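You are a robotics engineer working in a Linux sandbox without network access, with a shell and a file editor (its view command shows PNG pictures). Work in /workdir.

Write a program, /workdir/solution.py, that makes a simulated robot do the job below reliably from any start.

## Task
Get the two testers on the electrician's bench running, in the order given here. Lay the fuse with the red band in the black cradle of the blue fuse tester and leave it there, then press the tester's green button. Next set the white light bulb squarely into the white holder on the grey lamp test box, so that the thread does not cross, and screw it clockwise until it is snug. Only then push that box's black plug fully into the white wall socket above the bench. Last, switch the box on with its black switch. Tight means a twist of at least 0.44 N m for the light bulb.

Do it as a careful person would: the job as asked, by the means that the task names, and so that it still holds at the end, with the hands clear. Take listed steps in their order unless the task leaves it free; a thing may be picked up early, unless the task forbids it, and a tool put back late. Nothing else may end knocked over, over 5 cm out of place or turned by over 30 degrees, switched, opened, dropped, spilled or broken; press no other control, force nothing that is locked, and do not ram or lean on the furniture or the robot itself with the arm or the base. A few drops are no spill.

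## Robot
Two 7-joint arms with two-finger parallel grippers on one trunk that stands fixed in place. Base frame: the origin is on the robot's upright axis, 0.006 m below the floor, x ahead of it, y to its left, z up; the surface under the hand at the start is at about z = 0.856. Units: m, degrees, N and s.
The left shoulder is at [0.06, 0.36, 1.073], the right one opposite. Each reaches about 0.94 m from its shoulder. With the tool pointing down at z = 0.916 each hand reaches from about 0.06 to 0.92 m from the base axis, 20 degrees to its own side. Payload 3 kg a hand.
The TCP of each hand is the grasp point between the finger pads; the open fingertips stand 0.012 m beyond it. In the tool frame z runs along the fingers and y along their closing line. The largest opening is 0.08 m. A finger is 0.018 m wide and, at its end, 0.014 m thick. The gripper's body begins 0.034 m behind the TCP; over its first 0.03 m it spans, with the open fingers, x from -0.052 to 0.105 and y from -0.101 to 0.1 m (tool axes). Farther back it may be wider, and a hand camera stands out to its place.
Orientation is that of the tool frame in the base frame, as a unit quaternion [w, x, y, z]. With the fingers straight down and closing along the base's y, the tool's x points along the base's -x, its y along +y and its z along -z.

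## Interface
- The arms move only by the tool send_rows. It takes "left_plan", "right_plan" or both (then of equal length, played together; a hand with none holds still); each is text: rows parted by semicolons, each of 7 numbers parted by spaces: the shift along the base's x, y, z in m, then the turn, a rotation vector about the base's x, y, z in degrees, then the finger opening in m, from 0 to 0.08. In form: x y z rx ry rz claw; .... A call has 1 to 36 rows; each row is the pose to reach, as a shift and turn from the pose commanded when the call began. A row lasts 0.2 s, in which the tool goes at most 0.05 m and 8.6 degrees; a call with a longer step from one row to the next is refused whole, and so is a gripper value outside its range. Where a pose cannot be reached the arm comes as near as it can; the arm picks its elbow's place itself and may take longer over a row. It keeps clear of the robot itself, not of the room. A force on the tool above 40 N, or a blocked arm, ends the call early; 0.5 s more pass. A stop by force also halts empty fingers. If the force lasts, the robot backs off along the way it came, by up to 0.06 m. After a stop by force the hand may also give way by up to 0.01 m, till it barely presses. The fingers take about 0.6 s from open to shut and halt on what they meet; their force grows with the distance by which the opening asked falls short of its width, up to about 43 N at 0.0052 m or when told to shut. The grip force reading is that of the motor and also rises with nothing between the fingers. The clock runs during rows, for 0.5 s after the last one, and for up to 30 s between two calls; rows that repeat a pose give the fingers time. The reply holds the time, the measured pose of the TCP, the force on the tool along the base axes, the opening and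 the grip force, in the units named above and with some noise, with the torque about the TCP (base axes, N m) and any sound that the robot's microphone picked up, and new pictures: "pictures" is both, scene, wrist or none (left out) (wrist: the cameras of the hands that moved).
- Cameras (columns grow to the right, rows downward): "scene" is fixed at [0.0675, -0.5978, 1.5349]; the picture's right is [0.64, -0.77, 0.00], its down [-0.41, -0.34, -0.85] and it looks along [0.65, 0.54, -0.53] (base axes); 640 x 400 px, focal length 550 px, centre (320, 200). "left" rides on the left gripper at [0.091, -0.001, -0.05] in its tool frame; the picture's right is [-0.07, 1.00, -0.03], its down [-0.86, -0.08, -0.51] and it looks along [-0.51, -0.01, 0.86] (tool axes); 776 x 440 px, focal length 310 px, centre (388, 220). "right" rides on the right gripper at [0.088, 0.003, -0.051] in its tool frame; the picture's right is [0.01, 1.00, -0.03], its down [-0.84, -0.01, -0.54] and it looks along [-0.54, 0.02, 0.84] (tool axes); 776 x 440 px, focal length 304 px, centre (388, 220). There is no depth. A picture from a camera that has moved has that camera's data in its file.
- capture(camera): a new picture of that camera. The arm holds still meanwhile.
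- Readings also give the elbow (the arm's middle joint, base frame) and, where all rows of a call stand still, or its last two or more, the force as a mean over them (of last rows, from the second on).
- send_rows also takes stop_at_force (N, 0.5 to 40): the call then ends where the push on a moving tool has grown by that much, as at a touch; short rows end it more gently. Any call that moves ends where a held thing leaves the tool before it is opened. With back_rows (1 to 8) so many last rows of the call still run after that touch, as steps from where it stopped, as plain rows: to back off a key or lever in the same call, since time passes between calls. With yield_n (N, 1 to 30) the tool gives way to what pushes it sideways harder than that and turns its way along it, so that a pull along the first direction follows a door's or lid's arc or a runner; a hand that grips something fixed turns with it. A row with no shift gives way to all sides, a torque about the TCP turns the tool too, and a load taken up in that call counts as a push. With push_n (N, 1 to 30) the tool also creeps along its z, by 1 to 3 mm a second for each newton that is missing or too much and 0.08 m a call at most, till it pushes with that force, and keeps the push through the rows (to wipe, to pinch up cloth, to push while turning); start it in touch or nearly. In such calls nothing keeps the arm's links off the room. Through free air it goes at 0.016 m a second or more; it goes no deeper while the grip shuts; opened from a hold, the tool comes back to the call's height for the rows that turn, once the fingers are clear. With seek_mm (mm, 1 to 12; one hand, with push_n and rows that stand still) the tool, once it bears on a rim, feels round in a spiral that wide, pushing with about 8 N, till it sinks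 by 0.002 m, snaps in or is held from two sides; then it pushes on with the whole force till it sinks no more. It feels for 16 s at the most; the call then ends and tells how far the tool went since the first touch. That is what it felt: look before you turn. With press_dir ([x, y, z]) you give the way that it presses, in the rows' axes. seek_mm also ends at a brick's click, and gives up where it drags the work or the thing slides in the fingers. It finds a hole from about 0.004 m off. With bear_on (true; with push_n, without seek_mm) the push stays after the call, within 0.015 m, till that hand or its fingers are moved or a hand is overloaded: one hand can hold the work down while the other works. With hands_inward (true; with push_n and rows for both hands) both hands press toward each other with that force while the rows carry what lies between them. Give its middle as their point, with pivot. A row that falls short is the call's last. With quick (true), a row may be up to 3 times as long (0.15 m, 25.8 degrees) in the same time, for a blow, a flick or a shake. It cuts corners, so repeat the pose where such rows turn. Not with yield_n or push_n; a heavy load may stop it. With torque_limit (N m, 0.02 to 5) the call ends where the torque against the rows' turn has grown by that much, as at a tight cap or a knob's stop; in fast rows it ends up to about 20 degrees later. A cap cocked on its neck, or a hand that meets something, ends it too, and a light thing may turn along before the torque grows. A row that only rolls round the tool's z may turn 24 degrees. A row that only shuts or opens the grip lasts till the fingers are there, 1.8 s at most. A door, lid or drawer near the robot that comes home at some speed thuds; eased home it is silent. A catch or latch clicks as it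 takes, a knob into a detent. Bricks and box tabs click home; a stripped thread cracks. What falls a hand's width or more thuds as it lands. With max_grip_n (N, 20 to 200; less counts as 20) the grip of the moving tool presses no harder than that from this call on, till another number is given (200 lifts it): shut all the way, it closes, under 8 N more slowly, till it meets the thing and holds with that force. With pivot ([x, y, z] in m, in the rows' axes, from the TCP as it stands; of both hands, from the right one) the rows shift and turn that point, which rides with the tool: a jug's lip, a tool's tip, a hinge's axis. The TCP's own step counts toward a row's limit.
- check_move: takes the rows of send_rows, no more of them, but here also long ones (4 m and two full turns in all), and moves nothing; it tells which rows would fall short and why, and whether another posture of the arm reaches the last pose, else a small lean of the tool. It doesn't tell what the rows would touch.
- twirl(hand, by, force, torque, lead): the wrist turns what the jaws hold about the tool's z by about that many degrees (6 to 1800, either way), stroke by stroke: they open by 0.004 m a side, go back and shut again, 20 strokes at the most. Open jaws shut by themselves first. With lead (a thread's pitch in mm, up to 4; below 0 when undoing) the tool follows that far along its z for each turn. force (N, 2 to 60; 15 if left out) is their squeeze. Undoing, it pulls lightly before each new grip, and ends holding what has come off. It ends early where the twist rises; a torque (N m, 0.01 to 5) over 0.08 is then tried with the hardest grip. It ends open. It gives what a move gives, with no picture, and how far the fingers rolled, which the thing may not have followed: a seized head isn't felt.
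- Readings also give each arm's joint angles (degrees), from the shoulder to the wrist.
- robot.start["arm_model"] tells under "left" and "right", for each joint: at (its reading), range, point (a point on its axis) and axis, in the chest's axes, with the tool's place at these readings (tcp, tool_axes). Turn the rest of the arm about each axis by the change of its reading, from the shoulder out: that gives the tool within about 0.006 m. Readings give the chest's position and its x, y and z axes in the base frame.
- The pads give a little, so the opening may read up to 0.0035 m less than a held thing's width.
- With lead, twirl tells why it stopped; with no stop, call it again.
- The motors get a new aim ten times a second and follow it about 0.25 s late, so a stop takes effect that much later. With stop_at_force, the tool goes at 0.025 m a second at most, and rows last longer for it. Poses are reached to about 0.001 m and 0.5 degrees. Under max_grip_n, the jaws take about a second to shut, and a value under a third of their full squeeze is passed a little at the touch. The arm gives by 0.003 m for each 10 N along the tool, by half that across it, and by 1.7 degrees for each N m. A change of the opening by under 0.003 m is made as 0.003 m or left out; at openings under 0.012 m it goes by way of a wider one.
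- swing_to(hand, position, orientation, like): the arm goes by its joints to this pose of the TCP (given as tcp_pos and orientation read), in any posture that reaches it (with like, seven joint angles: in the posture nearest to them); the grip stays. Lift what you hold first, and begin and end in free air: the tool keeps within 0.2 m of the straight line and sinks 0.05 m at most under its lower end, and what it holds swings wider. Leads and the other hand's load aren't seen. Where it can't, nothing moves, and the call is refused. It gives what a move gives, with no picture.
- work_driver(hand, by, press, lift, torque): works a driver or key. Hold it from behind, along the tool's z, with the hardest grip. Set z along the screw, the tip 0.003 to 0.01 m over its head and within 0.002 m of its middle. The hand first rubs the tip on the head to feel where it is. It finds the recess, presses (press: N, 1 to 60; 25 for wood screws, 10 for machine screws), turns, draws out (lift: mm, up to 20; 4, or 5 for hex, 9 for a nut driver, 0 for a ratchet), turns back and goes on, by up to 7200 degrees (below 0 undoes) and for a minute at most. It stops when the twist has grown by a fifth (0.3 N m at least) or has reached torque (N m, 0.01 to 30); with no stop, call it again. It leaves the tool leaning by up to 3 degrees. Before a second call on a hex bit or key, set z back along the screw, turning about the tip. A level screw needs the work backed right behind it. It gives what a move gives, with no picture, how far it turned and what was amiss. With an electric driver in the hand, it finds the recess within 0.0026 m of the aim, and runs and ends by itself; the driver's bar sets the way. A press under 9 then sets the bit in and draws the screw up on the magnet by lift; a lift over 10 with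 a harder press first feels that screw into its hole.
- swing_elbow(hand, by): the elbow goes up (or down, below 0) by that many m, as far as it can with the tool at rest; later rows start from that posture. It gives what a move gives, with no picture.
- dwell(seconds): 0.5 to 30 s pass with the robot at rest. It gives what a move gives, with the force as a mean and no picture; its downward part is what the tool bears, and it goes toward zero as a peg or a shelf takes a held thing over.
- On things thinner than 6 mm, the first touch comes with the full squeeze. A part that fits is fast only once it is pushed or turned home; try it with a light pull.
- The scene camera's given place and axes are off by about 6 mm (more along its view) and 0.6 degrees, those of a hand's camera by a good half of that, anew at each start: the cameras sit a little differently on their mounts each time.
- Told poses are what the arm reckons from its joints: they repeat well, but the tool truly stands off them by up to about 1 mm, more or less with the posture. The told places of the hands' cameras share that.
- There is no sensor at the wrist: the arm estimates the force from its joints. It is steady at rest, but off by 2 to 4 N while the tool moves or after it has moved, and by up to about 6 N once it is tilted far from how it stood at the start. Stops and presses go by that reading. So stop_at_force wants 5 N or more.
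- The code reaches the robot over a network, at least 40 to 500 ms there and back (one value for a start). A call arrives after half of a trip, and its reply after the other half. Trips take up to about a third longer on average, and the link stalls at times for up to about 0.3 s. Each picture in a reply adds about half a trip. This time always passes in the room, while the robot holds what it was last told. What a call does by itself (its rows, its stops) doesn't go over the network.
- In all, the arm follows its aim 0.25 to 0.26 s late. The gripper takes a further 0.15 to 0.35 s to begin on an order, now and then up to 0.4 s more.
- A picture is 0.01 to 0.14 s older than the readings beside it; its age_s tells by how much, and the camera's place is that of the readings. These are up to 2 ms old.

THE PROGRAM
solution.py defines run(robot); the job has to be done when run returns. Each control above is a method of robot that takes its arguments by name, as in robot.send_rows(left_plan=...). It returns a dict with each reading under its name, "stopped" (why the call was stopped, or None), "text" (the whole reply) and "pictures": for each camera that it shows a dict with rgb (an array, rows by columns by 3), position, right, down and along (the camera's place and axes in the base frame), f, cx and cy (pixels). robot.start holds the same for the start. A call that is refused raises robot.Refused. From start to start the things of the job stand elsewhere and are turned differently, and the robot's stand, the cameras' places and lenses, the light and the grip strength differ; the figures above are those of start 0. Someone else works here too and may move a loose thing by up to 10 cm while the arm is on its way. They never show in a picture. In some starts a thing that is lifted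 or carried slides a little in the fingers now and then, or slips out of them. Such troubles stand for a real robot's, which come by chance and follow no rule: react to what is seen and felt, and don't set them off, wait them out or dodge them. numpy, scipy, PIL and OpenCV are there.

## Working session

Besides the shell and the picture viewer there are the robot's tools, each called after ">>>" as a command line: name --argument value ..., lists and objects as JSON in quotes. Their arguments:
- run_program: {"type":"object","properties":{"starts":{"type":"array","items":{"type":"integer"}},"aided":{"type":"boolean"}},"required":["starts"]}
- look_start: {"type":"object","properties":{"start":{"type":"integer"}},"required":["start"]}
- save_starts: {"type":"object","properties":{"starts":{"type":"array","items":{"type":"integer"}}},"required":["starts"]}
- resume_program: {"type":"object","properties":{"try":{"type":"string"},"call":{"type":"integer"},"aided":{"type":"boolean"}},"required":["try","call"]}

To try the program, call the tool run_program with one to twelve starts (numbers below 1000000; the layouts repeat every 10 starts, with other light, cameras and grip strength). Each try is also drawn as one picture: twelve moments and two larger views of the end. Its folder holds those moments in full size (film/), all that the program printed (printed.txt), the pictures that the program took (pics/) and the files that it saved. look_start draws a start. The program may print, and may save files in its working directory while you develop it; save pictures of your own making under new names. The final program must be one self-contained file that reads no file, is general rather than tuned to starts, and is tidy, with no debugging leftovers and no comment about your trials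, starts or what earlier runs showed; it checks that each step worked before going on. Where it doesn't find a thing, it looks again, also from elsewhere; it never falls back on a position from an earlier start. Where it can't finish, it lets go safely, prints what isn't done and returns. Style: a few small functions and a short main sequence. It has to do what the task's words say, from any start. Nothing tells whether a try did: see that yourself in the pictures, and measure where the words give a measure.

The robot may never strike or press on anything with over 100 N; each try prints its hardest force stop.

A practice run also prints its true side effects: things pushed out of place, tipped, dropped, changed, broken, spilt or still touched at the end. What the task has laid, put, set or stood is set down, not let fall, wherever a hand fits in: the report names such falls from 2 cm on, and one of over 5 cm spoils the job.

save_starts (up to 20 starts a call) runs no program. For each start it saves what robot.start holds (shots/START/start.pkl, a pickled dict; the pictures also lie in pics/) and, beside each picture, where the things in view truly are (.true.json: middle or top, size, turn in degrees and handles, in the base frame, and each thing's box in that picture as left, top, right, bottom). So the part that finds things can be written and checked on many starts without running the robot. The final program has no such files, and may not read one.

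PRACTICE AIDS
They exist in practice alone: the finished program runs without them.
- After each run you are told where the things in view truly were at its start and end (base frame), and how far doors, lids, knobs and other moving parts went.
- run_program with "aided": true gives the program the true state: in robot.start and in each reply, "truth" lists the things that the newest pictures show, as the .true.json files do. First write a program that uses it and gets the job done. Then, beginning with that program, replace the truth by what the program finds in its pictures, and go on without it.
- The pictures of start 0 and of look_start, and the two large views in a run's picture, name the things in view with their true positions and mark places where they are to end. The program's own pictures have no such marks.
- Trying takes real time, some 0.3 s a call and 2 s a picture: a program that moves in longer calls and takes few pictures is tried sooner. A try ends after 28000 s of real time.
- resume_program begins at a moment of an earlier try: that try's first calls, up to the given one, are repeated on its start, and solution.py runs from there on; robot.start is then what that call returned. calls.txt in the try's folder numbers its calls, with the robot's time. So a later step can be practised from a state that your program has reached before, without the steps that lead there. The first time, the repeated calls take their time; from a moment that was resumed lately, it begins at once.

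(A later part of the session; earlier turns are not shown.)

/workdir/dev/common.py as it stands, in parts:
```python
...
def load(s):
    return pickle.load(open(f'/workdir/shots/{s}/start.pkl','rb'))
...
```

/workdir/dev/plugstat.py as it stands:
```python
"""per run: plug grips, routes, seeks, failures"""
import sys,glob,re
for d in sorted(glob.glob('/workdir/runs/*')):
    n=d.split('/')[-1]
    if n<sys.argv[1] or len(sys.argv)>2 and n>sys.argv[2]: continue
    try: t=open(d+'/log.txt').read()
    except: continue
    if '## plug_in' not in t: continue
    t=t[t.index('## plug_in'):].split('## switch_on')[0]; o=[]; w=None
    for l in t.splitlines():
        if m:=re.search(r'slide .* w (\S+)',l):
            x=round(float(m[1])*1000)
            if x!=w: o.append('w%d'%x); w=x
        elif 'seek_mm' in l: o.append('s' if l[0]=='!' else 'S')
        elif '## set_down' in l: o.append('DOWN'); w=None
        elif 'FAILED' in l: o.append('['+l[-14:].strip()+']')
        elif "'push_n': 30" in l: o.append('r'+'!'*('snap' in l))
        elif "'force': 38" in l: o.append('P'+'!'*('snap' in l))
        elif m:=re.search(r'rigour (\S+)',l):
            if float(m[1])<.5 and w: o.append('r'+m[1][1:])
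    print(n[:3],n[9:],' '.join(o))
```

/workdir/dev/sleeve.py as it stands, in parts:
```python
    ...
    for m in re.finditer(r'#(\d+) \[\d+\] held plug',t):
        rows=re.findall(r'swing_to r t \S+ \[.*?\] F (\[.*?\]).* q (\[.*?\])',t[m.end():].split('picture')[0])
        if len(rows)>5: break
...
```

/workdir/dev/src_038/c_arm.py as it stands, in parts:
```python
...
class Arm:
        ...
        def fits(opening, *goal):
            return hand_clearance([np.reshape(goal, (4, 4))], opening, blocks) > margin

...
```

```bash
cd /workdir && for r in 060_start27 061_start107 064_start117; do echo == $r; awk '/## plug_in/{p=1} /confirm wall/{p=0} p' runs/$r/log.txt | awk '/fit plug/{p=1} p' | grep -vE 'allows|picture|slide|fit plug' | sed -E 's/send_rows r//; s/swing_to r/sw/; s/M \[[^]]*\]//; s/\(right hand\)//; s/ dq.*//; s/ t [0-9.]+//' | cut -c1-130 | head -30; done; python3 - <<'E' 2>&1 | tail -3
import pickle,cv2,numpy as np
o=[]
for r in '059_start7 060_start27 061_start107 064_start117 069_start137 073_start147 046_start7 041_start7'.split():
    F=pickle.load(open(f'/workdir/runs/{r}/fits.pkl','rb')); L=pickle.load(open(f'/workdir/runs/{r}/log.pkl','rb'))
    f=[f for f in F if f[1]=='lamp test box'][-1]; k=f[3][0][0]
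    o.append(cv2.putText(np.ascontiguousarray(L[k]['rgb'][60:400,0:400,::-1]),r,(4,16),0,.5,(0,255,255))); del L
cv2.imwrite('/tmp/m.png',cv2.resize(np.vstack([np.hstack(o[:4]),np.hstack(o[4:])]),None,fx=.85,fy=.85))
E
```

```text
== 060_start27
# chose cost -7.2 head -15 lean 39 xz -0.6 -> head -27 lean 90 xz -0.0 gap 12 37 open 0.052
.158 sw [0.9134, -0.2626, 0.9341] F [1.6, 0.9, -0.5]  w 0.08 q [12, 54, -8, 70, -23, 23, 46]
.159  [0.9135, -0.2619, 0.9344] F [1.9, 1.1, -0.7]  w 0.0521 q [13, 54, -8, 70, -23, 23, 46]    
#28 [160] confirm plug sup 0.58 ev 41 err [ 0.5 -0.6 -0.7] yaw -19 tilt 9.2 (true -17 9)
.161  [0.9263, -0.2648, 0.8896] F [1.8, 0.1, 1.4]  w 0.0521 q [12, 61, -9, 62, -22, 22, 47]  {'stop_at_force': 9}  
.162  [0.9266, -0.2643, 0.8897] F [1.0, -0.6, 2.5]  w 0.04 q [12, 62, -9, 62, -22, 23, 47]    
.163  [0.9263, -0.2642, 0.9009] F [1.7, 1.8, -2.7]  w 0.0397 q [12, 60, -9, 63, -22, 23, 47]    
.164  [0.8793, -0.1917, 0.9849] F [1.2, 0.5, -2.1]  w 0.0397 q [-36, 72, 68, 86, 3, 4, 18]    
#29 [165] held plug sup 0.49 ev 13 err [ 0.9 -0.3 -0.6] yaw -15 tilt 73.5 (true -12 74)
# chose cost 0.0 head -27 lean 90 xz -0.0 -> head -27 lean 90 xz -0.0 gap 38 open 0.050
# chose cost 0.8 head 90 lean 30 xz -0.4 -> head 90 lean 30 xz 0.1 gap 51 open 0.040
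.166 sw [0.8692, -0.1891, 0.979] F [1.8, -0.8, -3.2]  w 0.0397 q [-34, 65, 61, 84, 5, 17, 33]
.167 sw [0.8558, -0.1981, 0.9801] F [1.8, -0.6, -4.3]  w 0.0397 q [-32, 60, 56, 82, 4, 30, 48]
.168 sw [0.8253, -0.2302, 0.9839] F [-0.8, -1.0, -2.0]  w 0.0397 q [-29, 51, 46, 80, 6, 47, 69]
.169 sw [0.788, -0.279, 1.0107] F [0.3, -0.4, -2.2]  w 0.0397 q [-27, 43, 38, 77, 5, 65, 91]
.170  [0.7872, -0.2783, 1.0098] F [-2.0, 0.1, -2.5]  w 0.04 q [-45, 66, 76, 75, -35, 72, -123]    
.171  [0.7875, -0.2781, 1.0109] F [-1.5, -1.7, -2.8]  w 0.04 q [-46, 72, 82, 75, -43, 75, -167]    
# chose cost 0.0 head -27 lean 90 xz -0.0 -> head -27 lean 90 xz -0.0 gap 38 open 0.050
.172 sw [0.834, -0.3046, 0.9849] F [1.2, 0.2, -1.6]  w 0.04 q [-38, 62, 69, 75, -63, 66, -160]
.173 sw [0.8558, -0.343, 0.9738] F [0.0, 2.8, -2.5]  w 0.0397 q [-33, 57, 58, 76, -78, 62, -154]
.174 sw [0.8768, -0.3779, 0.9893] F [0.5, 2.0, -2.2]  w 0.0397 q [-28, 53, 48, 78, -94, 59, -148]
.175 sw [0.8909, -0.3651, 0.9958] F [0.7, 1.7, -3.4]  w 0.0397 q [-19, 49, 36, 79, -110, 56, -142]
.176 sw [0.9015, -0.3462, 1.0168] F [-0.2, 4.3, -2.3]  w 0.0397 q [-14, 47, 28, 81, -128, 56, -138]
.177 sw [0.9039, -0.3427, 1.0167] F [0.4, 4.4, -3.9]  w 0.0397 q [-9, 46, 20, 83, -140, 54, -134]
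#30 [178] held plug sup 0.68 ev 35 err [ 1.7  2.5 -0.3] yaw -74 tilt 90.8 (true -84 90)
# chose cost 0.0 head -41 lean 91 xz -0.0 -> head -41 lean 91 xz -0.0 gap 35 open 0.050
# chose cost 0.0 head -41 lean 91 xz -0.0 -> head -41 lean 91 xz -0.0 gap 35 open 0.050
.179 sw [0.8984, -0.3423, 1.0175] F [1.8, 2.1, -1.9]  w 0.0397 q [-3, 48, 18, 80, -126, 67, -143]
#31 [180] held plug sup 0.67 ev 36 err [ 2.1  2.  -0.2] yaw -87 tilt 90.3 (true -98 90)
#32 [181] held plug sup 0.59 ev 22 err [ 2.   2.8 -0.2] yaw -87 tilt 90.3 (true -98 90)
== 061_start107
# chose cost -7.4 head -14 lean 39 xz -0.6 -> head -21 lean 90 xz -0.0 gap 12 38 open 0.052
.157 sw [0.909, -0.2634, 0.9495] F [0.2, -0.6, -0.1]  w 0.08 q [13, 51, -8, 72, -21, 23, 46]
.158  [0.9092, -0.2633, 0.9499] F [-0.2, -0.6, -0.7]  w 0.052 q [13, 51, -9, 72, -21, 23, 46]    
#29 [159] confirm plug sup 0.56 ev 37 err [ 0.7 -0.5  1.3] yaw -19 tilt 14.3 (true -19 16)
.160  [0.925, -0.2653, 0.9051] F [1.6, -0.5, 1.4]  w 0.0522 q [12, 59, -9, 64, -20, 22, 46]  {'stop_at_force': 9}  
.161  [0.9248, -0.2648, 0.9048] F [1.2, -0.7, 3.4]  w 0.0403 q [12, 59, -8, 64, -20, 22, 45]    
.162  [0.9248, -0.2655, 0.9167] F [0.0, -0.4, -1.6]  w 0.0403 q [12, 58, -8, 65, -20, 22, 45]    
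.163  [0.8791, -0.192, 0.997] F [0.4, -2.3, -1.6]  w 0.0403 q [-36, 70, 68, 84, 11, 11, 12]    
#30 [164] held plug sup 0.67 ev 39 err [-0.7  0.3 -0. ] yaw -17 tilt 73.6 (true -18 73)
# chose cost 0.0 head -21 lean 90 xz -0.0 -> head -21 lean 90 xz -0.0 gap 38 open 0.050
# chose cost 0.8 head 45 lean 30 xz -0.5 -> head 45 lean 30 xz 0.5 gap 40 open 0.040
.165 sw [0.8552, -0.1648, 0.9987] F [1.4, -2.2, 0.2]  w 0.0403 q [-31, 58, 58, 88, 15, 14, 21]
.166 sw [0.8209, -0.1502, 0.9986] F [1.6, -0.3, -0.3]  w 0.0403 q [-25, 46, 48, 94, 16, 18, 35]
.167 sw [0.7649, -0.2152, 1.01] F [1.5, 0.4, -3.9]  w 0.0403 q [-11, 25, 23, 106, 26, 26, 51]
.168 sw [0.7323, -0.2545, 1.0242] F [1.7, 0.8, -1.7]  w 0.0403 q [-8, 17, 16, 112, 28, 30, 60]
.169  [0.7316, -0.2544, 1.0233] F [0.5, -0.9, -1.9]  w 0.0403 q [-44, 27, 55, 113, -5, 28, -156]    
.170  [0.7319, -0.2542, 1.0237] F [0.5, -2.4, -0.7]  w 0.0403 q [-51, 33, 63, 112, -18, 29, -190]    
# chose cost 0.0 head -21 lean 90 xz -0.0 -> head -21 lean 90 xz -0.0 gap 38 open 0.050
.171 sw [0.7577, -0.2724, 1.0183] F [1.1, -1.3, -0.9]  w 0.0403 q [-46, 34, 57, 108, -36, 30, -181]
.172 sw [0.7853, -0.2941, 1.0159] F [-0.5, -0.3, -2.5]  w 0.0403 q [-39, 34, 50, 102, -53, 32, -173]
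.173 sw [0.8099, -0.3182, 1.0055] F [-1.3, -0.1, -2.1]  w 0.0403 q [-34, 37, 45, 98, -75, 36, -164]
.174 sw [0.8374, -0.3395, 1.0065] F [-1.6, 1.5, -3.0]  w 0.0403 q [-26, 37, 37, 94, -93, 38, -155]
.175 sw [0.8672, -0.3523, 1.0216] F [-1.5, 0.8, -2.3]  w 0.0403 q [-22, 40, 33, 89, -114, 42, -146]
.176 sw [0.8876, -0.355, 1.0232] F [-3.0, 1.1, -2.5]  w 0.0405 q [-15, 41, 25, 86, -130, 44, -138]
.177 sw [0.906, -0.3444, 1.0293] F [-2.5, 0.3, -3.2]  w 0.0405 q [-9, 43, 18, 83, -146, 46, -129]
#31 [178] held plug sup 0.57 ev 29 err [-0.4  0.5  1.3] yaw -86 tilt 90.9 (true -87 90)
#32 [179] held plug sup 0.60 ev 32 err [-0.4  1.3  1. ] yaw -86 tilt 91.0 (true -87 90)
== 064_start117
# chose cost -7.5 head -12 lean 39 xz -0.6 -> head -17 lean 90 xz -0.0 gap 15 39 open 0.052
.157 sw [0.9037, -0.2654, 0.9336] F [0.5, 1.4, 1.1]  w 0.0799 q [8, 51, -2, 74, -30, 21, 52]
.158  [0.9037, -0.2654, 0.9338] F [0.5, 1.3, 1.2]  w 0.0518 q [8, 51, -2, 74, -30, 20, 52]    
#29 [159] confirm plug sup 0.57 ev 38 err [-0.2 -1.2  1.6] yaw -21 tilt 19.3 (true -21 21)
.160  [0.9204, -0.2662, 0.8886] F [0.2, 1.5, -0.2]  w 0.0518 q [7, 60, -2, 66, -28, 20, 51]  {'stop_at_force': 9}  
.161  [0.9205, -0.2665, 0.8888] F [0.4, 2.5, 2.4]  w 0.04 q [8, 60, -2, 66, -28, 20, 52]    
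.162  [0.9203, -0.2663, 0.8996] F [-0.4, 2.5, -1.3]  w 0.04 q [8, 58, -2, 66, -28, 20, 51]    
.163  [0.8742, -0.2232, 0.9774] F [1.1, 0.2, -2.3]  w 0.0398 q [-37, 72, 64, 92, -10, -10, 39]    
#30 [164] held plug sup 0.62 ev 29 err [-0.1 -1.8  1.2] yaw -37 tilt 73.3 (true -36 73)
# chose cost 0.0 head -16 lean 90 xz -0.0 -> head -16 lean 90 xz -0.0 gap 40 open 0.050
# chose cost 0.8 head 45 lean 30 xz -0.3 -> head 45 lean 30 xz 0.5 gap 42 open 0.040
.165 sw [0.8131, -0.2106, 1.0123] F [-1.0, 0.8, -4.5]  w 0.0398 q [-41, 50, 59, 103, -7, 8, 44]
.166 sw [0.7328, -0.2547, 1.0066] F [-0.9, 0.9, -2.9]  w 0.0394 q [-44, 29, 54, 113, -6, 26, 52]
.167  [0.7324, -0.2553, 1.0076] F [-0.1, -1.9, -3.5]  w 0.0398 q [-62, 64, 83, 108, -65, 46, -159]    
.168  [0.7324, -0.2552, 1.0071] F [-0.7, -1.1, -1.7]  w 0.0398 q [-62, 68, 86, 108, -69, 49, -192]    
# chose cost 0.0 head -16 lean 90 xz -0.0 -> head -16 lean 90 xz -0.0 gap 40 open 0.050
.169 sw [0.7999, -0.2438, 1.0191] F [-1.1, -1.1, -3.3]  w 0.0398 q [-50, 59, 75, 99, -84, 40, -175]
.170 sw [0.8599, -0.295, 0.9959] F [0.5, 2.3, -1.5]  w 0.0398 q [-34, 50, 53, 88, -104, 43, -154]
.171 sw [0.885, -0.3321, 1.0022] F [1.7, 2.4, -3.2]  w 0.0398 q [-17, 44, 29, 84, -115, 41, -141]
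.172 sw [0.8935, -0.3401, 0.9983] F [1.5, 2.8, -3.1]  w 0.0398 q [-7, 43, 16, 83, -123, 40, -132]
.173 sw [0.9021, -0.3472, 1.0145] F [1.5, 2.4, -2.5]  w 0.0398 q [0, 43, 6, 82, -133, 40, -124]
.174 sw [0.904, -0.3441, 1.0134] F [0.7, 3.1, -2.3]  w 0.0398 q [13, 44, -13, 82, -145, 37, -110]
#31 [175] held plug sup 0.51 ev 19 err [-0.5 -1.   1.8] yaw -87 tilt 90.9 (true -87 90)
#32 [176] held plug sup 0.49 ev 18 err [-1.1 -0.3  1.7] yaw -87 tilt 91.2 (true -87 90)
```

View /tmp/m.png

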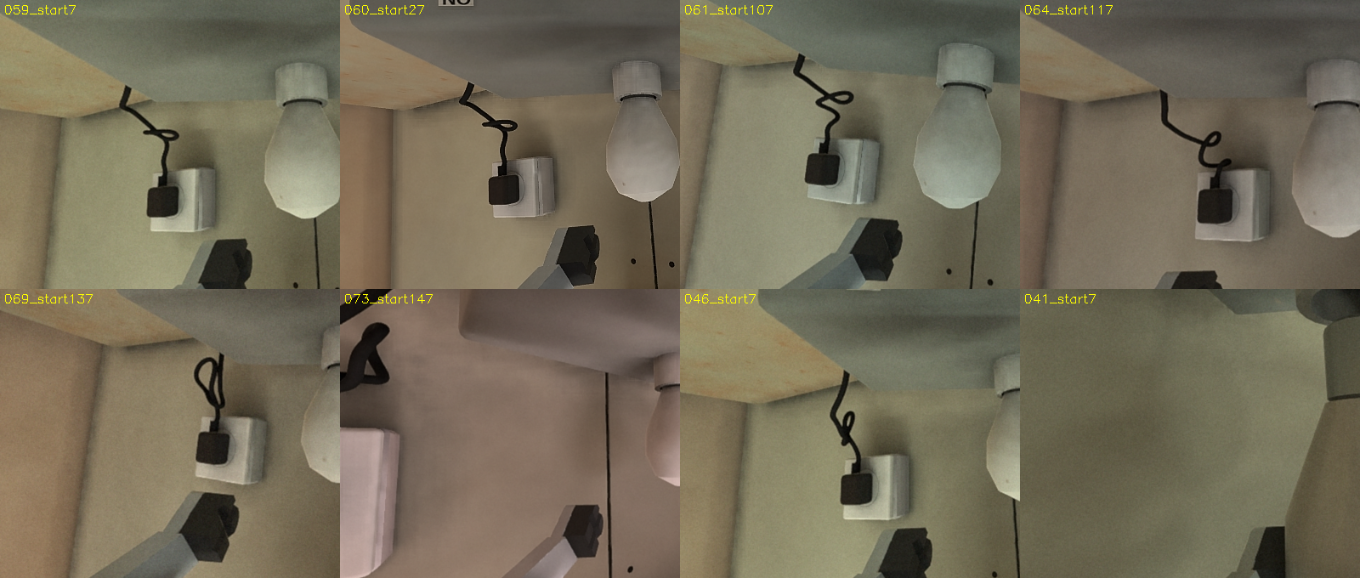

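```bash
cd /workdir && for r in 046_start7 041_start7; do echo == $r; awk '/## plug_in/{p=1} /confirm wall/{p=0} p' runs/$r/log.txt | grep -E 'chose|held|confirm|FAILED|##|^!' | sed -E 's/send_rows r//; s/M \[[^]]*\]//; s/\(right hand\)//; s/ t [0-9.]+//' | cut -c1-125 | head -18; done; ls runs | grep -E '7$' | tr '\n' ' '; for r in 04 05; do python3 dev/plugstat.py $r 2>&1 | grep -E '^[0-9]+ [0-9]*7 ' | cut -c1-150; done
```

```text
== 046_start7
## plug_in call 13 cpu 5
# chose cost 0.8 head -28 lean 19 xz -0.3 -> head -11 lean 103 xz -0.6 gap 10 11 open 0.068
#2 [26] confirm plug sup 0.66 ev 51 err [ 0.4  0.2 -1.3] yaw -60 tilt 3.0 (true -59 2)
#3 [30] held plug sup 0.48 ev 15 err [-1.2  0.  -0.2] yaw -60 tilt 2.8 (true -57 2)
# chose cost 0.0 head -11 lean 103 xz -0.6 -> head -11 lean 103 xz -0.6 gap 12 open 0.064
#4 [43] held plug sup 0.74 ev 36 err [ 0.4  1.1 -0.2] yaw -85 tilt 90.0 (true -85 91)
#5 [44] held plug sup 0.74 ev 36 err [ 0.4  1.1 -0.2] yaw -85 tilt 89.9 (true -85 91)
== 041_start7
## plug_in call 79 cpu 27
# chose cost 4.0 head -13 lean 36 xz -0.6 -> head 11 lean 20 xz -0.3 gap 10 56 open 0.056
#12 [99] confirm plug sup 0.61 ev 46 err [-0.2 -0.  -0.7] yaw -19 tilt 16.4 (true -19 17)
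#13 [103] held plug sup 0.46 ev 18 err [ 8.  -4.  -1.5] yaw -26 tilt 12.8 (true -23 8)
# chose cost 0.0 head 17 lean 24 xz -0.4 -> head 17 lean 24 xz -0.4 gap 57 open 0.055
## set_down call 106 cpu 39
!107  [0.8174, -0.3612, 0.8873] F [-0.5, -0.6, 1.8]  w 0.0446 q [-5, 41, 5, 94, 10, 23, -28]  {'stop_at_force': 6}  stopped i
# chose cost 0.5 head 98 lean 18 xz 0.3 -> head 5 lean 110 xz 0.9 gap 37 21 open 0.050
#15 [124] confirm plug sup 0.51 ev 27 err [-0.7  0.4 -0.9] yaw -1 tilt 3.8 (true -1 2)
#16 [128] held plug sup 0.68 ev 16 err [ 0.3  0.5 -0.4] yaw -3 tilt 2.9 (true -3 3)
# chose cost 0.0 head 6 lean 109 xz 0.9 -> head 6 lean 109 xz 0.9 gap 25 open 0.046
#17 [136] held plug sup 0.57 ev 11 err [0.2 0.3 0.7] yaw -84 tilt 89.9 (true -84 89)
## plug_in call 155 cpu 45
## switch_on call 176 cpu 50
!190 swing_to r [0.767, -0.0963, 0.9938] F [-1.4, 4.5, -0.6]  w 0.0798 q [-29, 51, 48, 103, -55, -11, 9] dq 11.5   stopped : 
#! FAILED the right arm was stopped on its way
## switch_on call 190 cpu 51
!201 swing_to r [0.7662, -0.1027, 0.9848] F [-3.3, 1.7, 0.6]  w 0.0798 q [-23, 48, 39, 101, -63, -16, 23] dq 18.4   stopped :
015_start7 022_start7 039_start7 040_start7 041_start7 042_start7 043_start7 044_start7 045_start7 046_start7 047_start17 047_start27 048_start17 049_start17 050_start17 051_start17 052_start17 053_start17 054_start17 055_start17 056_start17 057_start17 058_start17 059_start27 059_start7 060_start27 061_start107 064_start117 065_start117 066_start127 068_start127 069_start137 073_start147 076_start217 040 7 [ot in the hand] [ot in the hand] [s no clear way] [s no clear way] [s no clear way]
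041 7 w45 DOWN w36 s r! [ped on its way]
042 7 [ot in the hand] [s no clear way] [s no clear way] [s no clear way] [s no clear way]
043 7 w45 DOWN [ay of the plug] [ay of the plug] [ay of the plug] [ot in the hand] [s no clear way]
044 7 w45 DOWN [ay of the plug] [ot in the hand] [s no clear way] [s no clear way] [s no clear way]
045 7 [ay of the plug] w54 DOWN w36 s r r [ped on its way]
046 7 w54 s r!
047 17 w43 w42 DOWN [ay of the plug] [r where it was] [ay of the plug] [ay of the plug] [s no clear way]
047 27 w41 DOWN [s no clear way] [s no clear way] [s no clear way] [s no clear way] [s no clear way]
048 17 w40 [s no clear way]
049 17 [ped on its way]
050 17 [#! FAILED end]
051 17 [s no clear way]
052 17 [ped on its way]
053 17 [s no clear way] w40 DOWN [ay of the plug]
054 17 w40 [s no clear way]
055 17 w40 DOWN [r where it was]
056 17 w40 DOWN w36 DOWN [r where it was] w36 s r! [ped on its way] [ped on its way] [ped on its way] [ped on its way]
057 17 [ay of the plug] [ay of the plug]
058 17 w40 s r!
059 27 [ot in the hand] [s no clear way] [s no clear way] [s no clear way] [s no clear way]
059 7 w40 s r!
060 27 w40 s r!
061 107 w40 s r!
064 117 w40 s r!
065 117 w40 s r r!
066 127 w40 s s s S s S S [he wall socket] DOWN [s no clear way] [s no clear way] [s no clear way] [s no clear way] [s no clear way] [s no clear way] 
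068 127 w40 s s s r!
069 137 w40 s r!
073 147 w40 s r!
076 217 w40 s r!
050 17 [#! FAILED end]
051 17 [s no clear way]
052 17 [ped on its way]
053 17 [s no clear way] w40 DOWN [ay of the plug]
054 17 w40 [s no clear way]
055 17 w40 DOWN [r where it was]
056 17 w40 DOWN w36 DOWN [r where it was] w36 s r! [ped on its way] [ped on its way] [ped on its way] [ped on its way]
057 17 [ay of the plug] [ay of the plug]
058 17 w40 s r!
059 27 [ot in the hand] [s no clear way] [s no clear way] [s no clear way] [s no clear way]
059 7 w40 s r!
060 27 w40 s r!
061 107 w40 s r!
064 117 w40 s r!
065 117 w40 s r r!
066 127 w40 s s s S s S S [he wall socket] DOWN [s no clear way] [s no clear way] [s no clear way] [s no clear way] [s no clear way] [s no clear way] 
068 127 w40 s s s r!
069 137 w40 s r!
073 147 w40 s r!
076 217 w40 s r!
```

```bash
cd /workdir && dev/mk final && python3 dev/lint.py | grep -v blank | tail -5; grep -nE 'truth|open\(|pickle|log\(|print\(' solution.py; cp -r dev/src dev/src_078; md5sum solution.py; df -h /workdir | tail -1
```

```text
1502 lines
873:        def in_the_open(frame):
890:            if (match and match.score() > (thing.lookalike if in_the_open(match.frame) else 1.1)
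1500:            print(f"Not done, as {trouble}:", ", ".join(left.__name__.replace("_", " ") for left in STEPS[number:]))
648fae3b8c6659bb00df1ec4c78ecf89  solution.py
/dev/vda        252G   17G   65G  21% /
```

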